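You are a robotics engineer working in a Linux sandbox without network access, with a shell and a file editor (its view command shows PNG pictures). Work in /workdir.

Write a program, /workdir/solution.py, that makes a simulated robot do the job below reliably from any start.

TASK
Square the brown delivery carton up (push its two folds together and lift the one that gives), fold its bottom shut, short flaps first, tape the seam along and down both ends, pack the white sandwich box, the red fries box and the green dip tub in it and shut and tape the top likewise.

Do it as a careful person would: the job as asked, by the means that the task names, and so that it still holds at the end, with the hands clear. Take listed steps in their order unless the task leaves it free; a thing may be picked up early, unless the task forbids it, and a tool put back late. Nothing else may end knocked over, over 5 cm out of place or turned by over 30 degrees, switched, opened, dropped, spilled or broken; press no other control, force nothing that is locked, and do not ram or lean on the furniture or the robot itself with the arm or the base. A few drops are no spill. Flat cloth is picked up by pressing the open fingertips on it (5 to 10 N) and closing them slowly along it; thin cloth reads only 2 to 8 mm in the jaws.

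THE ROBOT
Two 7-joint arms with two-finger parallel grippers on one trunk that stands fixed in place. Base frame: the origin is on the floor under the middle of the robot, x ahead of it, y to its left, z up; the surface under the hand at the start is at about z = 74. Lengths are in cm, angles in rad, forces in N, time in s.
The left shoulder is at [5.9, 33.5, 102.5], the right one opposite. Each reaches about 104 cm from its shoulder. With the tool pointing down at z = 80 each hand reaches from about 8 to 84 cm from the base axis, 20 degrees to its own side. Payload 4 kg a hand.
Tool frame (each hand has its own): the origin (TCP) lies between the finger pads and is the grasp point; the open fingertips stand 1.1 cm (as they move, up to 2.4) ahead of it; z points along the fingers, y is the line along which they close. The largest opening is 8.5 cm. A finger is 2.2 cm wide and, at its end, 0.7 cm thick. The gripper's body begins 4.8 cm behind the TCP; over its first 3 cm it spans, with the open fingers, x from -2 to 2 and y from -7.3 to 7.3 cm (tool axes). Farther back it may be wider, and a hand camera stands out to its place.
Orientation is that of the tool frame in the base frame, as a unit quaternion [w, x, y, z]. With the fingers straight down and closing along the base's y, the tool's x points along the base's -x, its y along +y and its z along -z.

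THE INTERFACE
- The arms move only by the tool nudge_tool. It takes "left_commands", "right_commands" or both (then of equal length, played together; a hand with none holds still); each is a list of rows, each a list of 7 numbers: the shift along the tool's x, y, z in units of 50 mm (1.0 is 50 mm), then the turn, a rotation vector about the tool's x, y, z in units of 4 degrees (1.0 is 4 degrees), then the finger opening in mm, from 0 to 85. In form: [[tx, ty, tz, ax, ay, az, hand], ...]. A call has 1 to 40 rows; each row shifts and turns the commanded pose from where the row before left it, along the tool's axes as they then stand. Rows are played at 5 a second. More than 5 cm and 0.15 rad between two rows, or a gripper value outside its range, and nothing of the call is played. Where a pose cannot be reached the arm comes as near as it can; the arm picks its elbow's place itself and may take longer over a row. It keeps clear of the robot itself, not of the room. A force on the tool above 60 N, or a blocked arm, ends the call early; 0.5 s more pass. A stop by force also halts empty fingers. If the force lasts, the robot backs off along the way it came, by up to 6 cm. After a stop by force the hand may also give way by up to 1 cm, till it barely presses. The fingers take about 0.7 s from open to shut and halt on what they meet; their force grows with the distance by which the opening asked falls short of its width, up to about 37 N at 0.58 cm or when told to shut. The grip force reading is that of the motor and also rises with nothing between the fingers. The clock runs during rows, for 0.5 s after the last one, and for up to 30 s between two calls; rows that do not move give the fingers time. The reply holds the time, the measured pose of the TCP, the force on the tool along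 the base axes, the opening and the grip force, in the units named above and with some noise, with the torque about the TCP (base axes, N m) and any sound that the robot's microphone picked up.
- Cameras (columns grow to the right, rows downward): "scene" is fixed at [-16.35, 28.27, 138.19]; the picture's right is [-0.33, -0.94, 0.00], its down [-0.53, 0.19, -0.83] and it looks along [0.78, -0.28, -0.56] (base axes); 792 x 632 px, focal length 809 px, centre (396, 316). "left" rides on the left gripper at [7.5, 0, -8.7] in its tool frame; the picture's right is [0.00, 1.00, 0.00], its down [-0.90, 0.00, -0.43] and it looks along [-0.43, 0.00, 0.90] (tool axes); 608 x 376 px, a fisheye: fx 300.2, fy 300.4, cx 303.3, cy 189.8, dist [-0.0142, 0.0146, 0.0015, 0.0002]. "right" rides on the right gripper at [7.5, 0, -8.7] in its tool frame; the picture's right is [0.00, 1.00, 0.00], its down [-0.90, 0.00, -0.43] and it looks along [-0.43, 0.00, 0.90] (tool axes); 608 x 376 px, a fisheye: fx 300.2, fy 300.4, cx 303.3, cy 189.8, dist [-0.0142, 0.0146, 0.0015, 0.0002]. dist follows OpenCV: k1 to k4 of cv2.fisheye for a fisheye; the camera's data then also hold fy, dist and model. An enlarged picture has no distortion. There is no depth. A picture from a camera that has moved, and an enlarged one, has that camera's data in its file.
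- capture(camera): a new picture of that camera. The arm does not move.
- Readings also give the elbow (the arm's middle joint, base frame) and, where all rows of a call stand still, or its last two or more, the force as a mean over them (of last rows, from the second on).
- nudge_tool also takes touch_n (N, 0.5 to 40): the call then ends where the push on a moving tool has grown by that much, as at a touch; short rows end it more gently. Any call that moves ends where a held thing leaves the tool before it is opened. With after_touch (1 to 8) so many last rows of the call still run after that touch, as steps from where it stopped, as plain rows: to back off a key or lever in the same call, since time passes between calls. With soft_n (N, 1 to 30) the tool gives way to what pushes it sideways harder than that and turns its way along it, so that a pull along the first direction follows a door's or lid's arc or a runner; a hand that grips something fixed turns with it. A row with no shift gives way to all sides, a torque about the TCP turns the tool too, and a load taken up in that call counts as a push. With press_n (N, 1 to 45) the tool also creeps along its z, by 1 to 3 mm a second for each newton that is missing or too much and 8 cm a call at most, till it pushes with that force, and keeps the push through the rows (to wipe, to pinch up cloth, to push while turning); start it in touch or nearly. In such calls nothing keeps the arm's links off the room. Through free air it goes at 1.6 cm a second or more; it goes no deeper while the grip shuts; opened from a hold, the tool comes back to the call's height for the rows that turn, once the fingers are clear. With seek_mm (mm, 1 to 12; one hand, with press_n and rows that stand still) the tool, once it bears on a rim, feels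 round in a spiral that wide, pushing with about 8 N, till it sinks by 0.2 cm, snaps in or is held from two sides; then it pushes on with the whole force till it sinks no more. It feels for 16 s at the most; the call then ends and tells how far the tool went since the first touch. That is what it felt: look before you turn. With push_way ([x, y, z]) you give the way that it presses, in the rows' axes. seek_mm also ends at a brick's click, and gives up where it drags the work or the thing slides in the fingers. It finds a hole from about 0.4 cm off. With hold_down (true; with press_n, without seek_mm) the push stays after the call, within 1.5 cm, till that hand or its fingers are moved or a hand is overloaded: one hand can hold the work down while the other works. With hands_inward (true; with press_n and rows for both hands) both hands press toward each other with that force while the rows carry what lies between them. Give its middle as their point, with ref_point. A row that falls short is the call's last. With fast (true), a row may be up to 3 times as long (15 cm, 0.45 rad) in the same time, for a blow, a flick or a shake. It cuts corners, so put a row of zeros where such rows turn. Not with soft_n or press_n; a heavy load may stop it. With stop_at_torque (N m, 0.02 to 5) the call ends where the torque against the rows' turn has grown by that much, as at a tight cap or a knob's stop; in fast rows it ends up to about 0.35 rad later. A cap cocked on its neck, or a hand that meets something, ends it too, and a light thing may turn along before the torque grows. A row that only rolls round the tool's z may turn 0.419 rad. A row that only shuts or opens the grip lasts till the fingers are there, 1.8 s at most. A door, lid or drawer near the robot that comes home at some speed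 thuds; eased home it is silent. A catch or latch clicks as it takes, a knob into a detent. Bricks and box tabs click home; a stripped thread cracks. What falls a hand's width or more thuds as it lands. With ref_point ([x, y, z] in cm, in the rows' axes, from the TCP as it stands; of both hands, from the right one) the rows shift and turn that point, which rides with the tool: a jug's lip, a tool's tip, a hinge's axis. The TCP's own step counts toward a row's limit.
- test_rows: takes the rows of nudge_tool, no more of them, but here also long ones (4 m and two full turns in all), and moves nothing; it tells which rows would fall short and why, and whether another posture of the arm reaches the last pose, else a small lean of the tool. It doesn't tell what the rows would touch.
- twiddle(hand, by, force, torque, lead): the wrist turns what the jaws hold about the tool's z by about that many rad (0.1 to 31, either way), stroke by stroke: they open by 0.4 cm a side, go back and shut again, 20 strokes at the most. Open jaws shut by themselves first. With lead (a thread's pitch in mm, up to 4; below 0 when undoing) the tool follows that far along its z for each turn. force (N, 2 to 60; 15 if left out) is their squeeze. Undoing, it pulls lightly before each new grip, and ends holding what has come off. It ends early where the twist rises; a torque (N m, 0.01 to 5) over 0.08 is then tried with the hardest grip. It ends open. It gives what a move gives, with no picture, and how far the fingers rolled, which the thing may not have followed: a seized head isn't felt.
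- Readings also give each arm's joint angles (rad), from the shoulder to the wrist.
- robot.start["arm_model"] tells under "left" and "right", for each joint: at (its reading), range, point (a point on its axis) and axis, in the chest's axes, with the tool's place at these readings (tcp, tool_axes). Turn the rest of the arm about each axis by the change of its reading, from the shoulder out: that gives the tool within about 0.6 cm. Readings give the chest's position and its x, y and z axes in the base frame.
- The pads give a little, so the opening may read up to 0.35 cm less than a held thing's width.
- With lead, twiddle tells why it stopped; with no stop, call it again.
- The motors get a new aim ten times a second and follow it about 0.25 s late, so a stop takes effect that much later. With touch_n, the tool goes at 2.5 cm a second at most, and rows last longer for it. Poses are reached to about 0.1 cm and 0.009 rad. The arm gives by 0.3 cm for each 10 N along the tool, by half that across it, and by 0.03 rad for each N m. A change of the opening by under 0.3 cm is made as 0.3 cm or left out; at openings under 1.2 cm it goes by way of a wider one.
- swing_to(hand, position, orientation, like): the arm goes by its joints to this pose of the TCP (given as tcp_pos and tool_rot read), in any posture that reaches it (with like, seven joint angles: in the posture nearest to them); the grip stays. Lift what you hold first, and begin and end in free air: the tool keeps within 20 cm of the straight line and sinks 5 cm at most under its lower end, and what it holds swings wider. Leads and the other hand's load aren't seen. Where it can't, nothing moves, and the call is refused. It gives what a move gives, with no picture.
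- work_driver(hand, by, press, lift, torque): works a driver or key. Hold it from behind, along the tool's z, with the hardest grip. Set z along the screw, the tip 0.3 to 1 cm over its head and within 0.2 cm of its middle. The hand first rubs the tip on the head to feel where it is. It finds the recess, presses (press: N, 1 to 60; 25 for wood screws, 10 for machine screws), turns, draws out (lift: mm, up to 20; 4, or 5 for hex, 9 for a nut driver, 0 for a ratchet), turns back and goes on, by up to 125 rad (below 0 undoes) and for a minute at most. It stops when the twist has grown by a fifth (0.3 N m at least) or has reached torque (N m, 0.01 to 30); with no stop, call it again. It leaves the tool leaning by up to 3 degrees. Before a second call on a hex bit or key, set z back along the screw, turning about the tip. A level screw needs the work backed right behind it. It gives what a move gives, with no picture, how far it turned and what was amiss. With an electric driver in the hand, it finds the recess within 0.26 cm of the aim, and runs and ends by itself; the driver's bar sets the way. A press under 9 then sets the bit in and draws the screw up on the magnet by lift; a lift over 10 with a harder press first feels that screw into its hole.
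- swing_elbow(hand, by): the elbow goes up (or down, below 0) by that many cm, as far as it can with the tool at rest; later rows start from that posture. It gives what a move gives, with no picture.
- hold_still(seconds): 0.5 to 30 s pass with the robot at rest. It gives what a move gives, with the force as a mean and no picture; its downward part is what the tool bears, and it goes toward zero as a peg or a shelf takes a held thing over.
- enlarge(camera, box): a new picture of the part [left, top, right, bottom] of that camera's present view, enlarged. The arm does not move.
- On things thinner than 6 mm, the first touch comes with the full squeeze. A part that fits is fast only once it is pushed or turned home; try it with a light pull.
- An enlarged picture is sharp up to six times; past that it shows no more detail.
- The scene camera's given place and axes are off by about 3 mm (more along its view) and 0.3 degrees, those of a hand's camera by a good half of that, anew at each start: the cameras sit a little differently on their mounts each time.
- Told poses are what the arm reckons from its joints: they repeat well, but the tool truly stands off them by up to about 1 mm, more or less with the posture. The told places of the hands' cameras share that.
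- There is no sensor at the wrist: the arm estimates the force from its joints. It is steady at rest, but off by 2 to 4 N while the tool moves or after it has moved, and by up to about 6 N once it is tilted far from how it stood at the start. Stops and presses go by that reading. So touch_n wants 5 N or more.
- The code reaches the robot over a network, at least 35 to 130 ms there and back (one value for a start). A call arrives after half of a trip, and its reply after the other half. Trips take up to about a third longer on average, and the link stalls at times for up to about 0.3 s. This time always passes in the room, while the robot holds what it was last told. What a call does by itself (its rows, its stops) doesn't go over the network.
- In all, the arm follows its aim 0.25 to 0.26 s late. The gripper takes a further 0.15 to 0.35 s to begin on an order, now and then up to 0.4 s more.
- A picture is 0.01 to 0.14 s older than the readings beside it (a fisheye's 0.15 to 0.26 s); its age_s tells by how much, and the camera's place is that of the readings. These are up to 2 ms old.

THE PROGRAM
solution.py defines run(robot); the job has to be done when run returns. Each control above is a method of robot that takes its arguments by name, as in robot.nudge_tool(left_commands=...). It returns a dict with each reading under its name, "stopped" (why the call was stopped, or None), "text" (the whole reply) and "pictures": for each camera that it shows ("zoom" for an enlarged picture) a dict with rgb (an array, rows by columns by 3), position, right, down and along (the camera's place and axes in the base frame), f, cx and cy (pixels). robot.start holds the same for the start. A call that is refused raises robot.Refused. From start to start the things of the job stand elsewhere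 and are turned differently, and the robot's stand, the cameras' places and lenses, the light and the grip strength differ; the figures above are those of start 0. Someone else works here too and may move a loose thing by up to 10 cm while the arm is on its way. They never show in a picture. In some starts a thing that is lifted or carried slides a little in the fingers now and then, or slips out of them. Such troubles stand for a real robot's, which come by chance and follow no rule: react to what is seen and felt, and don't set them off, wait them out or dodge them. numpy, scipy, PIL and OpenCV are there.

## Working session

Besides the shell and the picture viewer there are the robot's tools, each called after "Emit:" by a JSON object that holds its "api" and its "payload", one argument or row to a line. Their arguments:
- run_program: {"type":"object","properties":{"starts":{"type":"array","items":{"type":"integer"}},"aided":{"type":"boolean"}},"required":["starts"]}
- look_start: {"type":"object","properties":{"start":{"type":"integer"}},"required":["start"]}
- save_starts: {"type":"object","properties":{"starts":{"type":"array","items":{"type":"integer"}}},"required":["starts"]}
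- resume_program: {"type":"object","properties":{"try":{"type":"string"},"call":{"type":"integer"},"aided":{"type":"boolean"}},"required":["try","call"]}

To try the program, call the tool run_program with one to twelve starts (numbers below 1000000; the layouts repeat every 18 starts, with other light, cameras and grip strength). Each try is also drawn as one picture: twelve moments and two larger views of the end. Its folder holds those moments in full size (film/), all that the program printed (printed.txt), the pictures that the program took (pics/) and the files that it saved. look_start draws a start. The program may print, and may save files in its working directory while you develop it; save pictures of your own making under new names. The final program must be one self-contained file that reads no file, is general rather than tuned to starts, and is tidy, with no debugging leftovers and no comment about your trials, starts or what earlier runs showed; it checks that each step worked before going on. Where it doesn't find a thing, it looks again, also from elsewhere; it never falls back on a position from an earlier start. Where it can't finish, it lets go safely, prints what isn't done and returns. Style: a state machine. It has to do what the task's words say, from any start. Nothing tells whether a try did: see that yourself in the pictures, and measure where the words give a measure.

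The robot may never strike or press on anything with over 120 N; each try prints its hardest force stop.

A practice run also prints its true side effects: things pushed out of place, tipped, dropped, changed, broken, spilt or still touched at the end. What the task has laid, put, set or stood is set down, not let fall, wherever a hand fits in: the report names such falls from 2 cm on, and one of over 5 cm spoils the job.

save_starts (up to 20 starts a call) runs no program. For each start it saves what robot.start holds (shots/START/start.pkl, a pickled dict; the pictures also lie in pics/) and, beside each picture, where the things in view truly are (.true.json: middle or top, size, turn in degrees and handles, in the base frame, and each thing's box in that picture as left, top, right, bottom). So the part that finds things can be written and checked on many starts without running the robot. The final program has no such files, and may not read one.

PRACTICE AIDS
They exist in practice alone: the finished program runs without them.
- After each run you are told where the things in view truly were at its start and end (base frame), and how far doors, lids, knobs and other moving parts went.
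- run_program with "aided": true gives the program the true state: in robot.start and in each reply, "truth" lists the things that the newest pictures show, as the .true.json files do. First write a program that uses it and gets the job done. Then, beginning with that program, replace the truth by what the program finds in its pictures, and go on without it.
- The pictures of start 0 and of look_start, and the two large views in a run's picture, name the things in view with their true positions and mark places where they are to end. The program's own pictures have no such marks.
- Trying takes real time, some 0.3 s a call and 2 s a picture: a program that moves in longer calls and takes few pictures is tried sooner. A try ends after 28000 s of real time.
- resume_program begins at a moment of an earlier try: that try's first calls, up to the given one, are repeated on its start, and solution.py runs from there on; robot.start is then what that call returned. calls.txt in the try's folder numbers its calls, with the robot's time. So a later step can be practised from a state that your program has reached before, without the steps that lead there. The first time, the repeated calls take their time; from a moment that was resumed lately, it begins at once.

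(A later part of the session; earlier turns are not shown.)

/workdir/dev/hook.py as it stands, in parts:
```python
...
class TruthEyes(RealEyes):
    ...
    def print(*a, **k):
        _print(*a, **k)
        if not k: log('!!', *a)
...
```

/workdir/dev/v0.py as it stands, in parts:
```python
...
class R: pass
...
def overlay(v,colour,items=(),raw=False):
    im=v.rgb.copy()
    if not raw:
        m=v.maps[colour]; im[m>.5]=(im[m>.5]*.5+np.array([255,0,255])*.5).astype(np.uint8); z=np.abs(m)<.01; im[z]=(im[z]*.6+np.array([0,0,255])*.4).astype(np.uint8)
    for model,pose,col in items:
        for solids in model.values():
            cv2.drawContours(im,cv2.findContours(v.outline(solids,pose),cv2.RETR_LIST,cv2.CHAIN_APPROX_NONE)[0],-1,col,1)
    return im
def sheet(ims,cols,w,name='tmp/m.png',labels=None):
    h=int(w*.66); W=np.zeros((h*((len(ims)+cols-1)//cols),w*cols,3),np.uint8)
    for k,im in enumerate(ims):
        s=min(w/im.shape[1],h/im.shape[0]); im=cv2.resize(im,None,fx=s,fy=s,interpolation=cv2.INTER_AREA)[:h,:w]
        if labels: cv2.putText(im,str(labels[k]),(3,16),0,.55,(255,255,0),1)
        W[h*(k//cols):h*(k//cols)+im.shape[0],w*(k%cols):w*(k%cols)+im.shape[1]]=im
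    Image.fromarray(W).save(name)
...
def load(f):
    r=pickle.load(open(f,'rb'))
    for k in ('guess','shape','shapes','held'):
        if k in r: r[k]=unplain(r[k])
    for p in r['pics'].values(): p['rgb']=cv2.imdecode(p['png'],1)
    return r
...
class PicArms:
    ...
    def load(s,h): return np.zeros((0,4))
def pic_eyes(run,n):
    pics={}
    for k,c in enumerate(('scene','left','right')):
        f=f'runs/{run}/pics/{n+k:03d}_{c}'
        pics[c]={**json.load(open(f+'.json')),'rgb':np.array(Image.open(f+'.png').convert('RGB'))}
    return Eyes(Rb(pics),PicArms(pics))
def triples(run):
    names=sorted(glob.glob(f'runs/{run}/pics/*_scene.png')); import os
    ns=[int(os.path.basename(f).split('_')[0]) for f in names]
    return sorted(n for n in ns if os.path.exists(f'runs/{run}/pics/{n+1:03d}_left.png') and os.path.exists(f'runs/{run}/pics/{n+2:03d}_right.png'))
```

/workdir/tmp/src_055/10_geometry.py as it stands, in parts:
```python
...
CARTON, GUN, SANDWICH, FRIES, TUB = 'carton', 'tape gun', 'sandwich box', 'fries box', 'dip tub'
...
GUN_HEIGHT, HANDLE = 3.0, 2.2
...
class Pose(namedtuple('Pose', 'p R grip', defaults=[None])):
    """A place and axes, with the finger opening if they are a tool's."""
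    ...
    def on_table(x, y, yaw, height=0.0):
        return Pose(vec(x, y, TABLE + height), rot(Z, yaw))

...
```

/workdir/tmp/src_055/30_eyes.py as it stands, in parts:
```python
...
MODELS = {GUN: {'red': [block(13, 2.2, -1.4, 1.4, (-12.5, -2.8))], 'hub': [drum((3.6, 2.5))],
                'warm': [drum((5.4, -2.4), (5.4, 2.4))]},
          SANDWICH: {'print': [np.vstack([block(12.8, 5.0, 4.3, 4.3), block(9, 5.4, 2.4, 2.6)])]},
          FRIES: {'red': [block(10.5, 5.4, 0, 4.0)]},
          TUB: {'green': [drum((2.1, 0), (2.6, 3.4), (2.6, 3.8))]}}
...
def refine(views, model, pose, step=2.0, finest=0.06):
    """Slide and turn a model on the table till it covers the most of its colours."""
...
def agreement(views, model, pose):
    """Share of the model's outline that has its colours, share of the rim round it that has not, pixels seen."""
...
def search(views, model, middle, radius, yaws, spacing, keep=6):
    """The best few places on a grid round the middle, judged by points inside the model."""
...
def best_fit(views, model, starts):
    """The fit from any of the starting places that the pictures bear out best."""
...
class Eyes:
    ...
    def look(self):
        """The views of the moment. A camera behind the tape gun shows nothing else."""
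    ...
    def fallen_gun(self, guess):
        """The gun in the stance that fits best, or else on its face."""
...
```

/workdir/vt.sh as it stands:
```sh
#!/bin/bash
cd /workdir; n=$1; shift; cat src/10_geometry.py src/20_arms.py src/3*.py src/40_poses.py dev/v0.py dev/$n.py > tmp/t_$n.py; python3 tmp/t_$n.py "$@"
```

View /workdir/tmp/m.png

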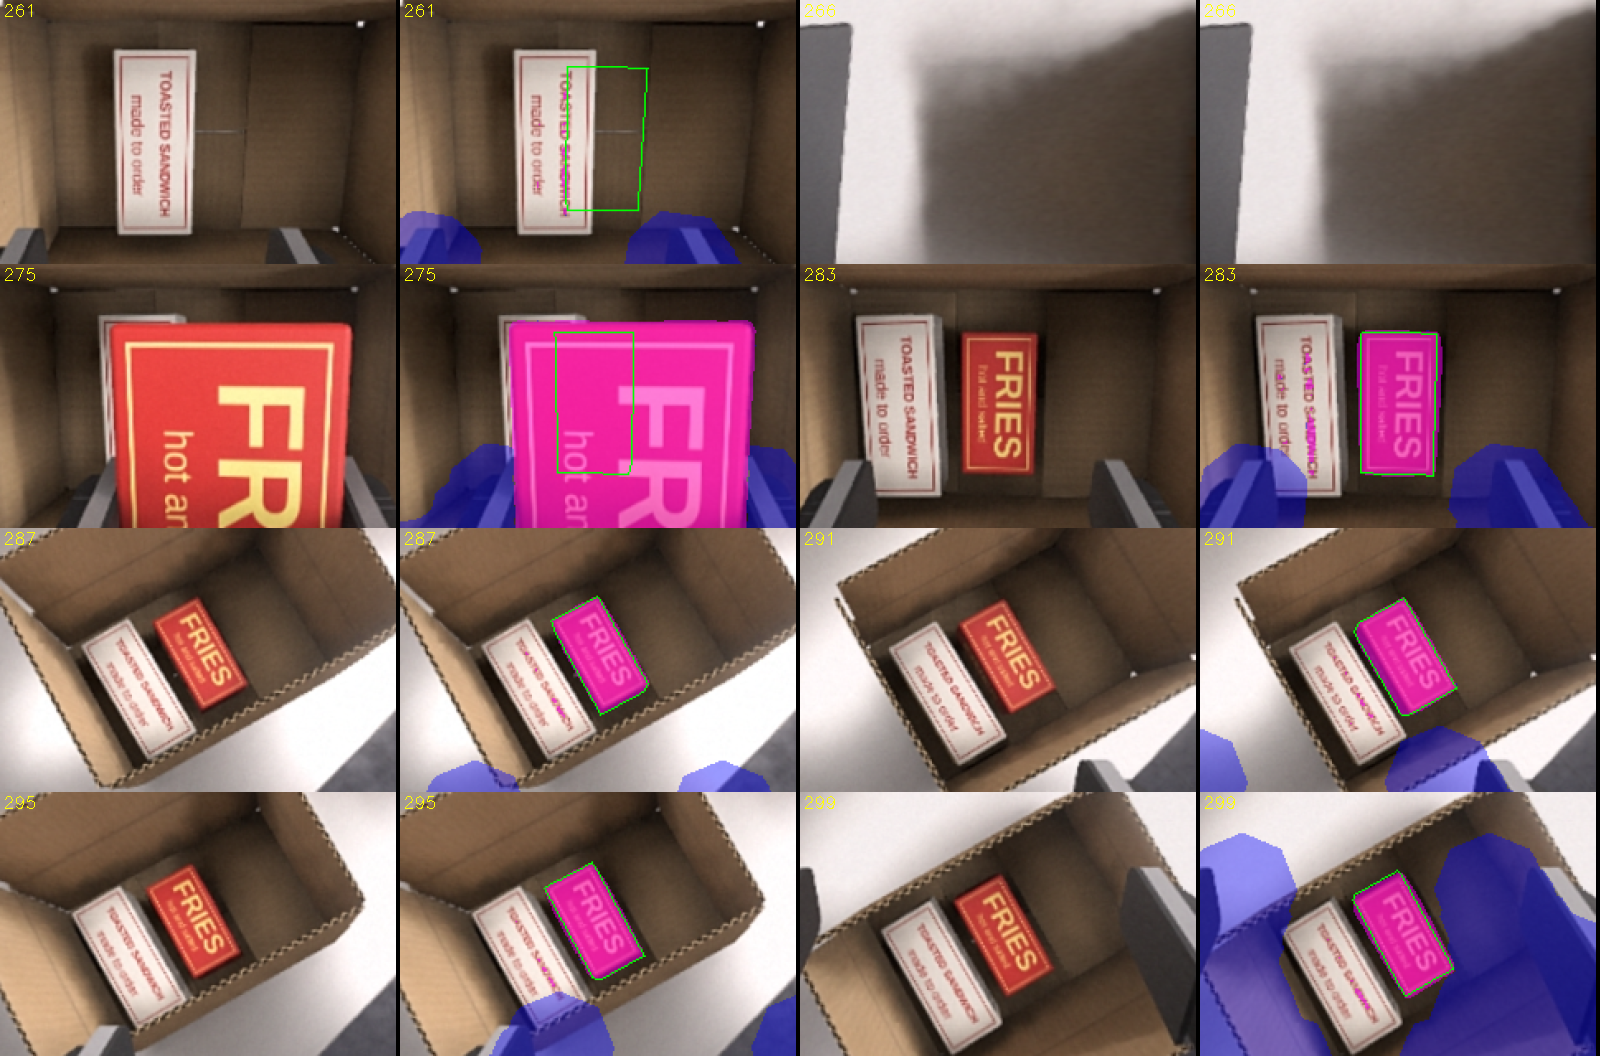

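```bash
cd /workdir && cat > dev/v68.py <<'EOF'
run='055_start306'; T=Pose.on_table(65.5,-10.7,-151,0.4); M=MODELS[FRIES]
ims=[];lab=[]
for n in (283,291,299):
    e=pic_eyes(run,n); vs=e.look()
    starts=search(vs,M,T.p,22,T.yaw+np.arange(-90,90,15),1.0)+[T]
    for s in starts:
        p=refine(vs,M,s,1,.3)[0]
        print(n,s.p,'->',p.p,round(p.yaw),np.round(agreement(vs,M,p),2),[np.round(agreement([v],M,p),2) for v in vs])
    p=best_fit(vs,M,starts)
    for v in vs: ims.append(overlay(v,'red',[(M,T,(0,255,0)),(M,p,(0,255,255))])); lab.append(n)
sheet(ims,3,520,labels=lab)
EOF
./vt.sh v68
```

```text
283 [65.5 -9.7 74.4] -> [ 65.74 -10.67  74.4 ] -152 [   0.49    0.99 4388.  ] [array([  0.34,   1.  , 468.  ]), array([0., 1., 0.]), array([   0.99,    0.98, 3920.  ])]
283 [ 84.5 -32.7  74.4] -> [ 83.77 -36.5   74.4 ] -165 [   0.59    0.92 5733.  ] [array([  0.5 ,   0.97, 912.  ]), array([0., 0., 0.]), array([   0.61,    0.9 , 4821.  ])]
283 [ 62.5 -13.7  74.4] -> [ 65.38 -11.08  74.4 ] -153 [   0.49    0.96 4298.  ] [array([  0.33,   1.  , 450.  ]), array([0., 1., 0.]), array([   0.98,    0.92, 3848.  ])]
283 [ 68.5 -13.7  74.4] -> [ 65.5  -10.94  74.4 ] -151 [   0.5     0.99 4403.6 ] [array([  0.34,   1.  , 463.6 ]), array([0., 1., 0.]), array([   0.99,    0.98, 3940.  ])]
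283 [68.5 -5.7 74.4] -> [ 67.86 -11.77  74.4 ] 119 [   0.36    0.85 2769.2 ] [array([  0.3 ,   0.97, 395.2 ]), array([0., 1., 0.]), array([   0.57,    0.69, 2374.  ])]
283 [71.5 -9.7 74.4] -> [ 65.66 -10.75  74.4 ] -149 [   0.5    1.  4394. ] [array([  0.34,   1.  , 468.  ]), array([0., 1., 0.]), array([   0.99,    1.  , 3926.  ])]
283 [ 65.5 -10.7  74.4] -> [ 65.5 -10.7  74.4] -151 [   0.5    1.  4452.2] [array([  0.34,   1.  , 467.2 ]), array([0., 1., 0.]), array([   1.,    1., 3985.])]
291 [65.5 -9.7 74.4] -> [ 65.52 -10.75  74.4 ] -152 [   0.39    1.   2845.6 ] [array([  0.34,   1.  , 459.6 ]), array([0., 1., 0.]), array([   0.99,    1.  , 2386.  ])]
291 [ 87.5 -32.7  74.4] -> [ 91.35 -29.94  74.4 ] -124 [   0.49    0.86 2168.6 ] [array([  0.56,   0.79, 811.6 ]), array([0., 0., 0.]), array([   0.46,    0.89, 1357.  ])]
291 [ 82.5 -32.7  74.4] -> [ 83.57 -36.59  74.4 ] 51 [   0.54    0.97 2581.4 ] [array([  0.55,   0.98, 900.4 ]), array([0., 0., 0.]), array([   0.54,    0.97, 1681.  ])]
291 [ 62.5 -13.7  74.4] -> [ 65.48 -10.96  74.4 ] -153 [   0.39    1.   2819.  ] [array([  0.33,   1.  , 454.  ]), array([0., 1., 0.]), array([   0.98,    1.  , 2365.  ])]
291 [ 68.5 -13.7  74.4] -> [ 65.48 -11.27  74.4 ] -152 [   0.38    1.   2706.  ] [array([  0.32,   1.  , 444.  ]), array([0., 1., 0.]), array([   0.94,    1.  , 2262.  ])]
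291 [70.5 -8.7 74.4] -> [ 68.17 -11.71  74.4 ] 119 [   0.3     0.92 1746.  ] [array([  0.31,   1.  , 404.  ]), array([0., 1., 0.]), array([   0.59,    0.82, 1342.  ])]
291 [ 65.5 -10.7  74.4] -> [ 65.5 -10.7  74.4] -151 [   0.39    1.   2845.2 ] [array([  0.34,   1.  , 459.2 ]), array([0., 1., 0.]), array([   0.99,    1.  , 2386.  ])]
299 [65.5 -9.7 74.4] -> [ 65.32 -11.46  74.4 ] -146 [   0.38    0.97 2641.6 ] [array([  0.31,   1.  , 431.6 ]), array([0., 1., 0.]), array([   0.96,    0.92, 2210.  ])]
299 [ 87.5 -32.7  74.4] -> [ 91.52 -30.1   74.4 ] -124 [   0.57    0.87 2406.  ] [array([  0.54,   0.77, 788.  ]), array([0., 0., 0.]), array([   0.59,    0.91, 1618.  ])]
299 [ 62.5 -13.7  74.4] -> [ 63.93 -14.51  74.4 ] -68 [   0.35    0.85 1490.6 ] [array([ 0.07,  0.9 , 93.6 ]), array([0., 1., 0.]), array([   0.91,    0.64, 1397.  ])]
299 [ 68.5 -13.7  74.4] -> [ 64.26 -14.18  74.4 ] -64 [   0.35    0.86 1578.4 ] [array([  0.08,   0.89, 106.4 ]), array([0., 1., 0.]), array([   0.91,    0.66, 1472.  ])]
299 [ 59.5 -17.7  74.4] -> [ 62.91 -21.28  74.4 ] -95 [ 0.03  0.83 37.  ] [array([0., 1., 0.]), array([0., 0., 0.]), array([ 0.95,  0.38, 37.  ])]
299 [ 57.5 -12.7  74.4] -> [ 65.27 -11.29  74.4 ] -152 [   0.39    0.98 2712.8 ] [array([  0.31,   1.  , 430.8 ]), array([0., 1., 0.]), array([   0.97,    0.95, 2282.  ])]
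299 [ 65.5 -10.7  74.4] -> [ 65.31 -11.38  74.4 ] -151 [   0.39    0.97 2673.8 ] [array([  0.31,   1.  , 428.8 ]), array([0., 1., 0.]), array([   0.96,    0.93, 2245.  ])]
```

View /workdir/tmp/m.png

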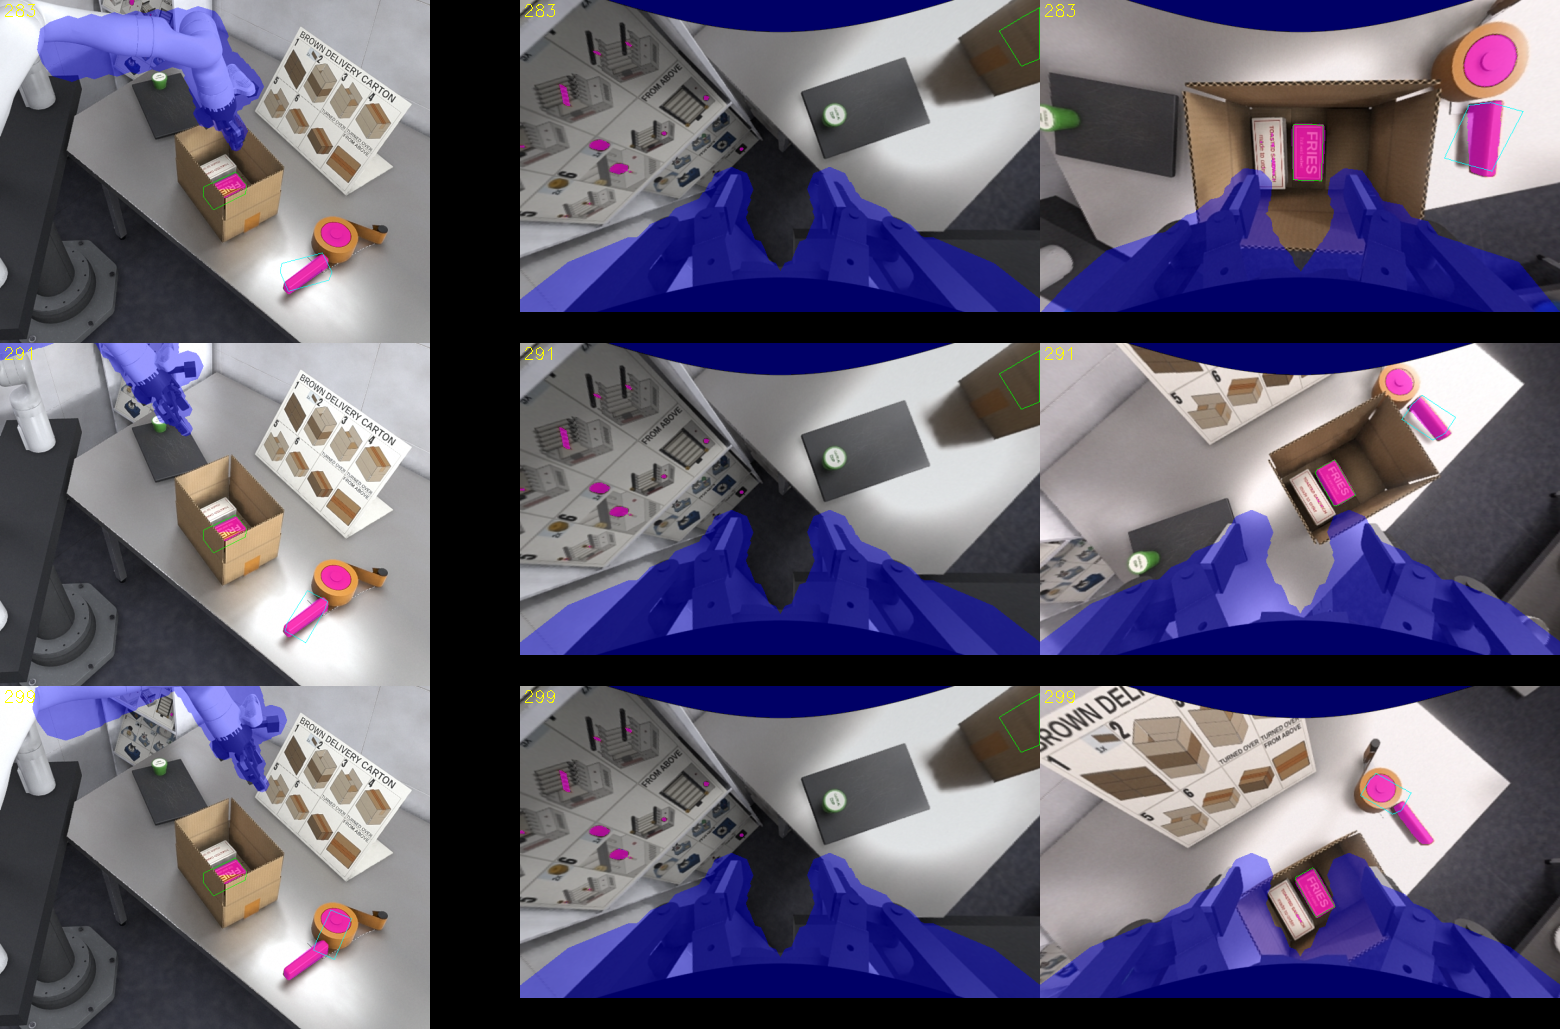

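```bash
cd /workdir && cat runs/055_start303/printed.txt; sed -n 1,200p src/40_poses.py
```

```text
tape: the tape gun slipped out of the fingers
locate_gun: the tape gun is not to be seen
locate_gun: the tape gun is not to be seen
locate_gun: the tape gun is not to be seen
locate_gun: the tape gun is not to be seen
locate_gun: the tape gun is not to be seen
Not done: taping its bottom, packing it, taping its top
# ---------------------------------------------------------------- tool poses, in the carton's axes

def fingertips(axes, point, corner):
    """Shut fingers with one corner or edge of their end at the point."""
    return Pose(point - axes @ vec(1.1 * corner[0], 0.7 * corner[1], 2.3), axes, 0)


def pushing(axes, point, push):
    """Shut fingers with the part of their end that leads a push at the point."""
    return fingertips(axes, point, np.clip(8 * push @ axes, -1, 1))


def at_fold(side, x, z, lean, tilt=25):
    """A fingertip's corner against the left (-1) or right (1) end of the carton as it is squared."""
    return fingertips(rot(X, tilt) @ rot(Y, side * lean) @ aimed(-Z, Y), vec(x, 0, z), (-1, -side))


def fold_posture(flat):
    """Lean and tilt with which the right hand reaches the flat's right fold."""
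    postures = [(10, 25), (10, 35), (10, 45), (6, 45), (2, 45), (-3, 45), (-3, 52)]
    return next((p for p in postures if stretch('right', flat @ at_fold(1, 31, 4, *p)) < REACH - 1), postures[-1])


def at_folds(angle, lean, tilt, gap=0.0):
    """Left and right fingertip at the folds of the lying carton, whose walls stand at an angle of up to 90."""
    c, s = cos_sin(angle)
    push = np.interp(angle, [FLAT, 15, 30, 50, 90], [0.6, 1.2, 0.9, 0.3, 0])
    return (at_fold(-1, -11.8 - gap, np.interp(angle, [FLAT, 40, 90], [0.42, 0.45, 0.9]), np.interp(angle, [FLAT, 15, 40, 90], [12, 14, 16, 32])),
            at_fold(1, 12 + 17 * c - push + 1.3 * gap, 0.32 + 17 * s, np.interp(angle, [15, 90], [lean, 16]), tilt))


def at_walls(angle, tilt, up):
    """The same for angles from 90 on: the left one is low on its wall, the right one so far up on its own."""
    c, s = cos_sin(angle)
    return (at_fold(-1, -12 + 4 * c - 0.4 * s, 0.4 + 4 * s + 0.4 * c, np.interp(angle, [90, 135], [45, 70])),
            at_fold(1, 12 + up * c + 0.4 * s, 0.4 + up * s - 0.4 * c, 16, tilt))


def least_tilt(box, pose, reach=REACH - 3):
    """The least tilt toward the robot with which the right arm reaches a pose."""
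    return next((tilt for tilt in range(25, 60, 5) if stretch('right', box @ pose(tilt)) < reach), 60)


def wall_tilt(box):
    return least_tilt(box, lambda tilt: at_walls(90, tilt, 17)[1].moved(X), REACH)


def leaning(box):
    """The right fingertip's way down beside the lying carton and on with its wall, as far as that leans."""
    way = [at_walls(angle, wall_tilt(box), 15.8)[1] for angle in range(90, 131, 10)]
    return [way[0].moved(vec(1.5, 0, 3)), way[0].moved(1.5 * X), *way]


def turner(middle, roll, gap):
    """Both left fingertips on the left wall, the hand rolled toward the robot about the carton's length."""
    c, s = cos_sin(55)
    inward = rot(X, roll) @ -Z
    axes = aimed(c * X + s * inward, -X)
    return Pose(middle - (HALF_LENGTH + gap) * X - axes @ vec(-1.1, 0, 1.87), axes, 60)


def pivot(middle, tilt, gap):
    """One right fingertip's corner on the right wall, for the carton to turn about."""
    axes = rot(X, tilt) @ rot(Y, 28) @ aimed(-Z, X) @ rot(Z, 12)
    return pushing(axes, middle + (HALF_LENGTH + gap) * X, -X)


def overreach(box):
    """How far the lying carton has to go to the left for the right hand to take it."""
    return next((back for back in range(12) if stretch('right', box @ pivot(vec(-back, 0, 12), 60, 4)) < REACH), 12)


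def at_short_flap(side, deck, angle):
    """Shut fingers behind a short flap that is folded in by the angle."""
    c, s = cos_sin(angle)
    along, push = vec(-side * s, 0, c), vec(-side * c, 0, -s)
    lean, tilt = np.interp(angle, [0, 60, 130], [12, 18, 12]), np.interp(angle, [0, 90], [28, 17])
    axes = rot(X, tilt) @ rot(Y, side * lean) @ aimed(-Z, X)
    return pushing(axes, vec(side * 12.15, 1.2, deck - 0.6) + 6.3 * along - 0.2 * push, push)


def on_short_flaps(deck, height):
    """Open fingers with a tip over each short flap, beside the far wall."""
    axes = rot(X, 12) @ aimed(-Z, Y)
    return Pose(vec(0, 5.7, deck + height) - 1.1 * axes[:, 2], axes, 85)


def at_long_flap(side, deck, angle, grip, back=0.0):
    """Fingers astride the left end of the near (-1) or far (1) long flap, folded in by the angle."""
    c, s = cos_sin(angle)
    along = vec(0, -side * s, c)
    place = vec(-11.8 - back, side * 8.7, deck - 0.2) + 6.6 * along
    return Pose(place, aimed(X - 0.27 * along, along), grip)


def on_long_flaps(deck, height, grip=80):
    """Open fingers with a tip over each long flap."""
    axes = rot(Y, -40) @ aimed(-Z, X)
    return Pose(vec(-5.5, 0, deck + height) - axes @ vec(-1.1, 0, 1.3), axes, grip)


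def beside_seam(deck, height):
    """Shut fingers on the far flap, out of the tape gun's way."""
    axes = rot(Z, -32) @ rot(Y, -47) @ aimed(-Z, X)
    return pushing(axes, vec(-6.5, 6.2, deck + height), -Z)


def holding(deck):
    """The left hand's way while the tape is laid, in short."""
    return [on_long_flaps(deck, 12), on_long_flaps(deck, 0), beside_seam(deck, 0)]


def watching(hand, deck):
    """A camera on the carton from beyond the hand's end of it."""
    if hand == 'left':
        return Pose(vec(-23, -2, deck + 7), aimed(vec(1, 0.1, -0.4), Z), 85)
    return Pose(vec(18, -5, deck + 12), rot(X, 25) @ rot(Y, 20) @ aimed(-Z, X), 85)


def overlooking(hand, point):
    """In the base's axes: a camera high over the point."""
    return within_reach(hand, Pose(vec(point[0] - 6, point[1], TABLE + 36), rot(Y, -30) @ aimed(-Z, X), 85))


def parked(hand):
    """In the base's axes: a hand out of the other's way."""
    return Pose(vec(32, -50 * SIDE[hand], TABLE + 31), rot(Y, -28) @ aimed(-Z, X))


def taping(x, z, lean):
    """The gun over the seam with its roller at the place, the handle leaning leftward by the angle."""
    axes = rot(Y, -lean) @ np.column_stack([-Z, X, -Y])
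    return Pose(vec(x, 0, z) - axes @ ROLLER, axes)


def gun_grip(skew=0.0):
    """The tool on the handle, in the gun's axes."""
    return Pose(GUN_GRIP, rot(Z, skew) @ aimed(X - Z, -X))


def swivelled(offset):
    """The gun, in its own former axes, once it has swivelled in the fingers till its nose is so far aside."""
    pivot, nose = -14 * X, 7 * X
    axes = rot(Y, -np.degrees(offset / (nose - pivot)[0]))
    return Pose(pivot - axes @ pivot, axes)


def upending(lying, upright, room):
    """The tool's way from the lying gun to the upright one: a low half roll, made where there is room for it."""
    balls = placed(thing_balls(GUN), gun_grip().inverse())

    def low(pose):
        height = (pose @ gun_grip().inverse()).point([ROLLER, 0 * X])[:, 2].min() - TABLE
        return within_reach('right', pose.moved((7 - height) * Z), LADEN)

    def way(detour):
        half = Pose((lying.p + upright.p) / 2 + detour, upright.R @ rot(Z, 90))
        return [low(a.toward(b, share)) for a, b in ((lying, half), (half, upright)) for share in (0.25, 0.5, 0.75, 1)][:-1]

    def cost(detour):
        swept = np.vstack([placed(balls, pose) for pose in way(detour)])
        return np.sum(excess(2.5 + swept[:, 3] - room(swept[:, :3])) ** 2) + 0.1 * detour @ detour

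    return [lying, *way(min((vec(x, y, 0) for x, y in product(range(-12, 13, 3), repeat=2)), key=cost)), upright]


def gun_skew(gun):
    """The least skew of the fingers on the handle with which the right arm reaches it."""
    return min(range(-39, 40, 3), key=lambda skew: abs(skew) + 20 * excess(stretch('right', gun @ gun_grip(skew)) - REACH - 1))


def gun_rest(home):
    """The place nearest to the gun's own at which the right arm can lay it down."""
    def cost(place):
        distance, angle = place.gap(home)
        return distance ** 2 + (angle / 6) ** 2 + 30 * excess(stretch('right', place @ gun_grip()) - REACH - 0.5)

    middle = vec(-3.65, -0.9, 0)
    return min((home @ Pose(middle + vec(x, y, 0) - rot(Z, turn) @ middle, rot(Z, turn))
                for x, y, turn in product(range(-4, 5), range(-4, 5), range(-24, 25, 3)) if x * x + y * y <= 16), key=cost)


def face_down(gun):
    return gun.R[2, 2] < -0.5


def on_edge(gun):
    return abs(gun.R[2, 2]) < 0.5


def spun(gun, angle, lever=0 * X):
    """The lying gun after a push on a point of it has turned it by the angle."""
    centre = gun.point(-0.2 * lever)
    return Pose(centre + rot(Z, angle) @ (gun.p - centre), rot(Z, angle) @ gun.R)


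def overturning(gun):
    """The tool's way from the handle's end of a gun on its face: up about the nose, half round, and down again."""
    end = Pose.on_table(*gun.point(GUN_END)[:2], gun.yaw)
    axes = rot(Y, -35) @ aimed(-Z, X)
```

```bash
cd /workdir && sed -n 200,440p src/40_poses.py
```

```text
    axes = rot(Y, -35) @ aimed(-Z, X)
    arc = [end @ Pose(vec(27 - 27 * c, 0, 2.4 + 27 * s), axes) for c, s in map(cos_sin, range(0, 67, 11))]
    top = within_reach('right', arc[-1])
    drawn = top.p - arc[-1].p
    up = [pose.moved(share * drawn) for pose, share in zip(arc, np.linspace(0, 1, len(arc)))]
    down = [pose.moved(drawn + share * (0.7 * Z - 3 * end.R[:, 0])) for pose, share in zip(arc[::-1], np.linspace(0, 1, len(arc)))]
    return up + [top @ Pose(0 * X, rot(Z, 90))], [pose @ Pose(0 * X, rot(Z, 180)) for pose in down]


def hindrance(hand, tools, width, room, spare=0):
    """How far poses of a hand lie out of its reach, or it and its forearm in other things."""
    reach = np.array([stretch(hand, tool) for tool in tools])
    balls = np.vstack([part for tool in tools for part in (placed(hand_balls(width), tool), forearm_balls(hand, tool))])
    return excess(spare + np.max([*(reach - REACH - 2), *(FOLDED - reach), *(balls[:, 3] - room(balls[:, :3]))]))


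def poke(point, most, bias=0 * X):
    """Shut right fingers with their tip at the point, leaning toward the shoulder as far as the arm's reach needs."""
    outward = unit(unit((point - SHOULDER['right']) * vec(1, 1, 0)) + bias)
    tools = [fingertips(aimed(s * outward - c * Z, outward), point, (0, 0)) for c, s in map(cos_sin, range(10, most + 1, 5))]
    return next((tool for tool in tools if stretch('right', tool) < REACH - 3), tools[-1])


def toppling(gun, room, edge):
    """The fingertip's way that tips a gun on edge over, onto its back unless the table ends there; or None."""
    push = gun.R[:, 2] * (-1 if edge.local(gun.p - 14 * gun.R[:, 2])[1] > 4 else 1)
    way = [poke(gun.p + 3.5 * Z + gap * push, 50, 0.5 * push) for gap in (-6.5, -3, 0, 3.5)]
    return None if hindrance('right', way, 0, room, -1) else way


def turning(gun, turn, room):
    """The fingertip's way that pushes the lying gun round by its roller or by its handle; or None."""
    side = np.sign(turn)
    for lever in (ROLLER, GUN_END + 1.5 * X):
        places = [spun(gun, angle, lever) for angle in np.linspace(-side * 230 / np.linalg.norm(lever), turn, 8)]
        way = [poke(place.point(lever) - 2.3 * side * np.cross(Z, place.R @ unit(lever)) - 0.4 * Z, 35) for place in places]
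        if not hindrance('right', way, 0, room, 0.5):
            return way
    return None


def taking(gun, room, spare=0):
    """How far the right hand is from getting hold of the gun as it lies or stands."""
    if face_down(gun):
        return hindrance('right', sum(overturning(gun), []), 5.5, room, spare)
    skew = gun_skew(gun)
    return hindrance('right', [gun @ gun_grip(skew)], 5.5, room, spare) + excess(-30 - skew)     # a finger would meet the roll


def gun_turn(gun, room, edge):
    """The first push of the least turn after which the right hand can take the lying gun: 0 if it needs none, None if none will do."""
    if not taking(gun, room):
        return 0
    for size, side in product(range(15, 211, 15) if edge.local(gun.p)[1] > 10 else (), (-1, 1)):
        starts, push = np.linspace(0, side * size, 1 + size // 70, endpoint=False, retstep=True)
        swept = np.vstack([placed(thing_balls(GUN), spun(gun, side * angle)) for angle in range(15, size + 1, 15)])
        if (not taking(spun(gun, side * size), room, 4) and np.all(room(swept[:, :3]) > swept[:, 3] - 1)
                and all(turning(spun(gun, start), push, room) for start in starts)):
            return push
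    return None


def sliding(hand, top, shift, room):
    """A fingertip's way down onto a thing's top and on by a shift, as upright as reach and room allow; or None."""
    bearing = heading(top - SHOULDER[hand])
    for pitch, aside in sorted(product(range(10, 61, 10), range(-90, 91, 30)), key=lambda lean: lean[0] + 0.3 * abs(lean[1])):
        tip = pushing(rot(Z, bearing + aside) @ rot(Y, -pitch) @ aimed(-Z, X), top, -Z)
        way = [tip.moved(5 * Z), tip, tip.moved(shift / 2), tip.moved(shift)]
        if not hindrance(hand, way, 0, room, 0.5):
            return way
    return None


@lru_cache(None)
def food_grip(name, pitch, roll=0.0, skew=0.0, along=0.0):
    """The tool on a piece of food, in its axes: origin under its middle, x along its length."""
    return Pose(vec(along, 0, SIZE[name][2] - 0.8), rot(Z, skew) @ rot(X, roll) @ rot(Y, -pitch) @ aimed(-Z, X))


def over(tool, height):
    """The tool raised in the plane between its fingers."""
    return tool.moved(height * unit(Z - tool.R[2, 1] * tool.R[:, 1]))


def key_poses(turns):
    """The poses that stretch the arms most while the carton stands with one of its ends up."""
    deck, middle = MIDDLE[turns] + 5.3, vec(0, 0, MIDDLE[turns])
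    poses = [('left', turner(middle, -30, 3)), ('left', at_short_flap(-1, deck, 130)),
             ('left', at_long_flap(1, deck, 0, 0)), ('left', at_long_flap(-1, deck, 0, 0, 7)),
             ('left', on_long_flaps(deck, 8)), ('left', beside_seam(deck, 3)),
             ('right', pivot(middle, 35, 3)), ('right', at_short_flap(1, deck, -20)),
             ('right', on_short_flaps(deck, 8))]
    poses += [('right', taping(x, deck + z, lean) @ gun_grip()) for x, z, lean in ((16, -2, -32), (-14, -6, 58))]
    if turns == UPRIGHT:
        poses.append(('right', Pose(vec(4, -1, deck + 10), rot(X, 8) @ aimed(-Z, Y))))
    return poses


class Bench:
    """The free part of the table, and the choice of places on it."""

    SPOTS = [vec(-23.5, y, 0) for y in (-3, 1, 5, 9)]   # beside the carton, for handing food on

    def __init__(self, flat, edge, gun, food):
        self.flat, self.edge, self.gun = flat, edge, gun
        points = np.array([place.p for place in food.values()])
        row = np.linalg.svd(points[:, :2] - points[:, :2].mean(0))[2][0]
        self.board = Pose.on_table(*points[:, :2].mean(0), heading(row))

    def room(self, points):
        """Clearance from the table's edge, from the board, from the leaflet and from the hand on the gun."""
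        return np.minimum.reduce([self.edge.local(points)[..., 1], self.off_board(points), 18.5 - self.flat.local(points)[..., 1],
                                  outside(self.gun.local(points) - GUN_GRIP, 25, 14)])

    def off_board(self, points):
        return outside(self.board.local(points), 14.3, 9.3)

    def leaflet(self, points):
        """Distance of points from the space behind the flat, where the leaflet leans."""
        x, y, z = self.flat.local(points).T
        behind = np.minimum(y - 18.5, self.edge.local(points)[:, 1] - 40)
        return np.maximum.reduce([0.55 * z - 0.83 * behind, z - 27, np.abs(x - 9) - 24])

    def squaring_shift(self, flat, food):
        """How far the flat has to go to the right for the left hand to keep off the board and the food."""
        things = [(self.board, (28.6, 18.6, BOARD)), *((place, SIZE[name]) for name, place in food.items())]
        balls = placed(hand_balls(0), at_walls(135, 0, 0)[0])
        for shift in range(17):
            points = [(place.local(flat.point(balls[:, :3] + shift * X)), size) for place, size in things]
            gaps = [np.hypot(excess(outside(p, length / 2, width / 2)), excess(p[:, 2] - height)) for p, (length, width, height) in points]
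            if np.all(gaps > balls[:, 3] - 0.8):
                break
        return shift

    def work_place(self, turns, food, with_spot=False):
        """Where the carton stands best for both arms."""
        x, y, yaw = (a.ravel() for a in np.meshgrid(np.arange(40., 80), np.arange(-40., 15), np.arange(-110., -20, 3)))
        c, s = cos_sin(yaw)

        def at(p):
            return np.stack([x + c * p[0] - s * p[1], y + s * p[0] + c * p[1], np.full_like(x, TABLE + p[2])], -1)

        def tightest(middle, half_x, half_y):
            ring = [middle + vec(i * half_x, j * half_y, 0) for i, j in product((-1, 0, 1), repeat=2) if i or j]
            return np.min([self.room(at(point)) for point in ring], 0)

        cost = 0.002 * (yaw + 65) ** 2 + 3 * excess(3.5 - tightest(0 * X, HALF_LENGTH, HALF_WIDTH)) ** 2
        for hand, pose in key_poses(turns):
            own, other = (np.linalg.norm(at(pose.wrist) - SHOULDER[h], axis=1)
                          for h in (HANDS if hand == 'left' else HANDS[::-1]))
            cost += 0.1 * excess(own - 62) ** 2 + 2 * excess(own - 68) ** 2
            cost += 0.3 * excess(34 - own) ** 2 + 0.3 * excess(28 - other) ** 2
        deck = MIDDLE[turns] + 5.3
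        left, right = (at(pose.wrist) - SHOULDER['left'] for pose in (beside_seam(deck, 0), taping(-14, deck - 5, 58) @ gun_grip()))
        cost += 0.15 * excess(12 - np.cross(right, left)[:, 2] / np.hypot(*left.T[:2])) ** 2
        for place in food.values():
            dx, dy = place.p[0] - x, place.p[1] - y
            distance = outside(np.stack([c * dx + s * dy, c * dy - s * dx], -1), HALF_LENGTH, HALF_WIDTH)
            cost += excess(14 - distance) ** 2
        if with_spot:
            cost += 2 * excess(2.5 - np.max([tightest(spot, 2.8, 6.8) for spot in self.SPOTS], 0)) ** 2
        best = cost.argmin()
        return Pose.on_table(x[best], y[best], yaw[best])

    def spot(self, box):
        """The freest place beside the carton for a piece of food, its length across the carton."""
        ring = np.array([vec(2.8 * i, 6.8 * j, 0) for i, j in product((-1, 0, 1), repeat=2)])
        best = max(self.SPOTS, key=lambda spot: min(self.room(box.point(spot + ring)).min(), 4) - 0.02 * abs(spot[1]))
        return box @ Pose(best, rot(Z, 90))


def crowded(flat, food):
    """Whether food stands where the left hand's knuckle goes as the flat is squared."""
    knuckle = flat.point(vec(-19.5, -2.5, 0))
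    return any(outside(place.local(knuckle), SIZE[name][0] / 2, SIZE[name][1] / 2) < 2 for name, place in food.items())


def berths(name, held, packed):
    """In the carton's axes: where a piece of food is lowered and let go, beside the others or else on top."""
    axes = rot(Z, 0 if name == TUB else 90)
    tool = Pose(0 * X, axes) @ held
    knuckles, camera = tool.point([vec(0, y, z) for y in (-7.1, 7.1) for z in (-4, -9)])[:, 0], tool.point(vec(9.8, 0, -8.4))[1]

    def berth(x, y=0.0):
        return Pose(vec(np.clip(x, -11.5 - knuckles.min(), 11.5 - knuckles.max()), min(y, 7.75 - camera), FLOOR), axes)

    for lowered, final in STOWAGE[name]:
        under = [place for other, place in packed.items()
                 if abs(place.p[0] - berth(lowered).p[0]) < np.abs(place.R[0]) @ SIZE[other] / 2 + 3.0]
        if not under:
            return berth(lowered), berth(final)
    return [berth(under[0].p[0], np.clip(under[0].p[1], -1, 1))] * 2


def awkwardness(hand, tool, box):
    """What a tool pose costs in reach, in roll of the wrist and in nearness to the carton."""
    body = np.array([vec(9.8, 0, -8.4), vec(-5.4, 0, -10), vec(0, 7.4, -5), vec(0, -7.4, -5), vec(-4.5, 0, -18)])
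    reach = stretch(hand, tool.moved(2 * Z))
    spin = abs(wrap(tool.yaw - heading(tool.wrist - SHOULDER[hand])))
    beyond = excess(reach - REACH - 2 * (hand == 'left')) + excess(FOLDED - reach) + excess(spin - 145)
    if beyond:
        return 1000 + beyond
    crowding = excess(2.5 - outside(box.local(tool.point(body)), HALF_LENGTH, HALF_WIDTH).min())
    return 0.03 * spin + 8 * crowding + excess(reach - 66) ** 2 / 2 + excess(36 - reach)


FINGERS = np.vstack([np.linspace(vec(x, side * a, b), vec(x, side * c, d), 5) for x, side in product((-1.3, 1.3), (-1, 1))
                     for a, b, c, d in ((4.6, 1.3, 4.9, -2), (4.9, -2, 7.3, -3.6), (7.4, -4.2, 7.5, -8.5))])


def jostling(tool, food):
    """How deep the backs of the open fingers would reach into pieces of food."""
    depths = [0.0]
    for name, place in food.items():
        (length, width, height), points = SIZE[name], place.local(tool.point(FINGERS))
        depths.append(np.minimum(-outside(points, length / 2, width / 2), height - points[:, 2]).max() + 0.3)
    return max(depths)


def choose_grip(hand, name, food, box, room, packing=False):
    """The most upright grip that is free, as the food's place (turned to suit) and the tool on it; or None.

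    For packing there are only those grips with which the hand fits into the carton."""
    if name == TUB:
        grips = [(pitch, 0, 0, 0) for pitch in ([36] if packing else [15, 25, 36, 45, 55])]
    elif packing:
        play = 7.2 - SIZE[name][0] / 2
        grips = [(pitch, roll, 0, min(0.18 * pitch - 2.2 + play, 0)) for pitch, roll in product(range(0, 16, 5), range(-8, 9, 4))]
    else:
        grips = product(range(0, 51, 10), range(-24, 25, 3), (0, -8, 8), (0, -2.5, -4.5))
    options, others = [], {other: place for other, place in food.items() if other != name}
    stands = [food[name] @ Pose(0 * X, rot(Z, turn)) for turn in range(0, 360, 15 if name == TUB else 180)]
    for turned, (pitch, roll, skew, along) in product(stands, grips):
        grip = food_grip(name, pitch, roll, skew, along)
        cost = 0.3 * abs(pitch - 5) + abs(roll) + 0.6 * abs(skew) + 2 * abs(along) + awkwardness(hand, turned @ grip, box)
        if cost < 1000 and (depth := jostling(turned @ grip, others)) < 0.2:
            options.append((cost + 100 * depth, turned, grip))
    return next(((turned, grip) for _, turned, grip in sorted(options, key=lambda option: option[0])
                 if not hindrance(hand, [turned @ grip, over(turned @ grip, 8)], 7.8, room)), None)
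```

```bash
cd /workdir && cat > dev/v69.py <<'EOF'
run='055_start303'
st=pickle.load(open('shots/15/start.pkl','rb'))
ns=triples(run); print(ns)
e=pic_eyes(run,ns[0]) if False else None
G=Pose.on_table(92,-46,95,GUN_HEIGHT)
ims=[];lab=[]
for n in [n for n in ns if n>160][:6]:
    e=pic_eyes(run,n); vs=e.look()
    s=e.fallen_gun(G)
    print(n,s and (s.p,round(s.yaw),s.R[2]), s and [np.round(agreement([v],MODELS[GUN],s),2) for v in vs])
    for v in (vs[0],vs[2]): ims.append(overlay(v,'red',[(MODELS[GUN],s,(0,255,0))] if s else [],True)); lab.append(n)
sheet(ims,3,520,labels=lab)
EOF
./vt.sh v69; sed -n 130,170p runs/055_start303/calls.txt | tr '\n' ';'
```

```text
[1, 6, 34, 44, 55, 66, 82, 89, 104, 110, 122, 131, 154, 165, 169, 173, 177, 181, 187, 191, 195, 199, 203, 207, 211, 215, 219, 223, 227, 231, 235, 239, 243, 247, 251, 255, 259, 263]
165 (array([ 91.58, -43.25,  77.  ]), 93, array([0., 0., 1.])) [array([   0.97,    0.97, 2027.6 ]), array([0., 0., 0.]), array([   0.92,    0.99, 1488.  ])]
169 (array([ 91.59, -43.34,  77.  ]), 94, array([0., 0., 1.])) [array([   0.97,    0.97, 2050.4 ]), array([0., 0., 0.]), array([   0.89,    1.  , 1387.  ])]
173 (array([ 91.47, -43.05,  77.  ]), 94, array([0., 0., 1.])) [array([   0.88,    0.98, 1996.4 ]), array([0., 0., 0.]), array([   0.95,    1.  , 1430.  ])]
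177 (array([ 91.47, -43.27,  77.  ]), 93, array([0., 0., 1.])) [array([   0.96,    0.99, 2028.4 ]), array([0., 0., 0.]), array([   0.87,    1.  , 1245.  ])]
181 (array([ 91.48, -43.14,  77.  ]), 93, array([0., 0., 1.])) [array([   0.94,    0.99, 1889.2 ]), array([0., 0., 0.]), array([   0.94,    1.  , 1438.  ])]
187 (array([ 91.58, -43.25,  77.  ]), 93, array([0., 0., 1.])) [array([   0.97,    0.97, 2028.4 ]), array([0., 0., 0.]), array([   0.92,    1.  , 1491.  ])]
130 285.0 s capture;131 285.3 s capture;132 300.2 s nudge_tool;133 303.7 s nudge_tool;134 308.1 s nudge_tool;135 313.4 s nudge_tool;136 314.8 s nudge_tool;137 318.2 s nudge_tool;138 318.4 s capture;139 318.7 s capture;140 319.0 s capture;141 330.4 s nudge_tool;142 330.5 s capture;143 330.8 s capture;144 331.1 s capture;145 342.2 s nudge_tool;146 342.4 s capture;147 342.8 s capture;148 343.1 s capture;149 353.4 s nudge_tool;150 353.4 s capture;151 353.8 s capture;152 354.1 s capture;153 364.7 s nudge_tool;154 364.8 s capture;155 365.2 s capture;156 365.4 s capture;157 374.2 s nudge_tool;158 376.0 s nudge_tool;159 379.5 s nudge_tool;160 379.6 s capture;161 379.9 s capture;162 380.2 s capture;163 391.6 s nudge_tool;164 391.7 s capture;165 392.0 s capture;166 392.2 s capture;167 403.7 s nudge_tool;168 403.8 s capture;169 404.1 s capture;170 404.4 s capture;
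```

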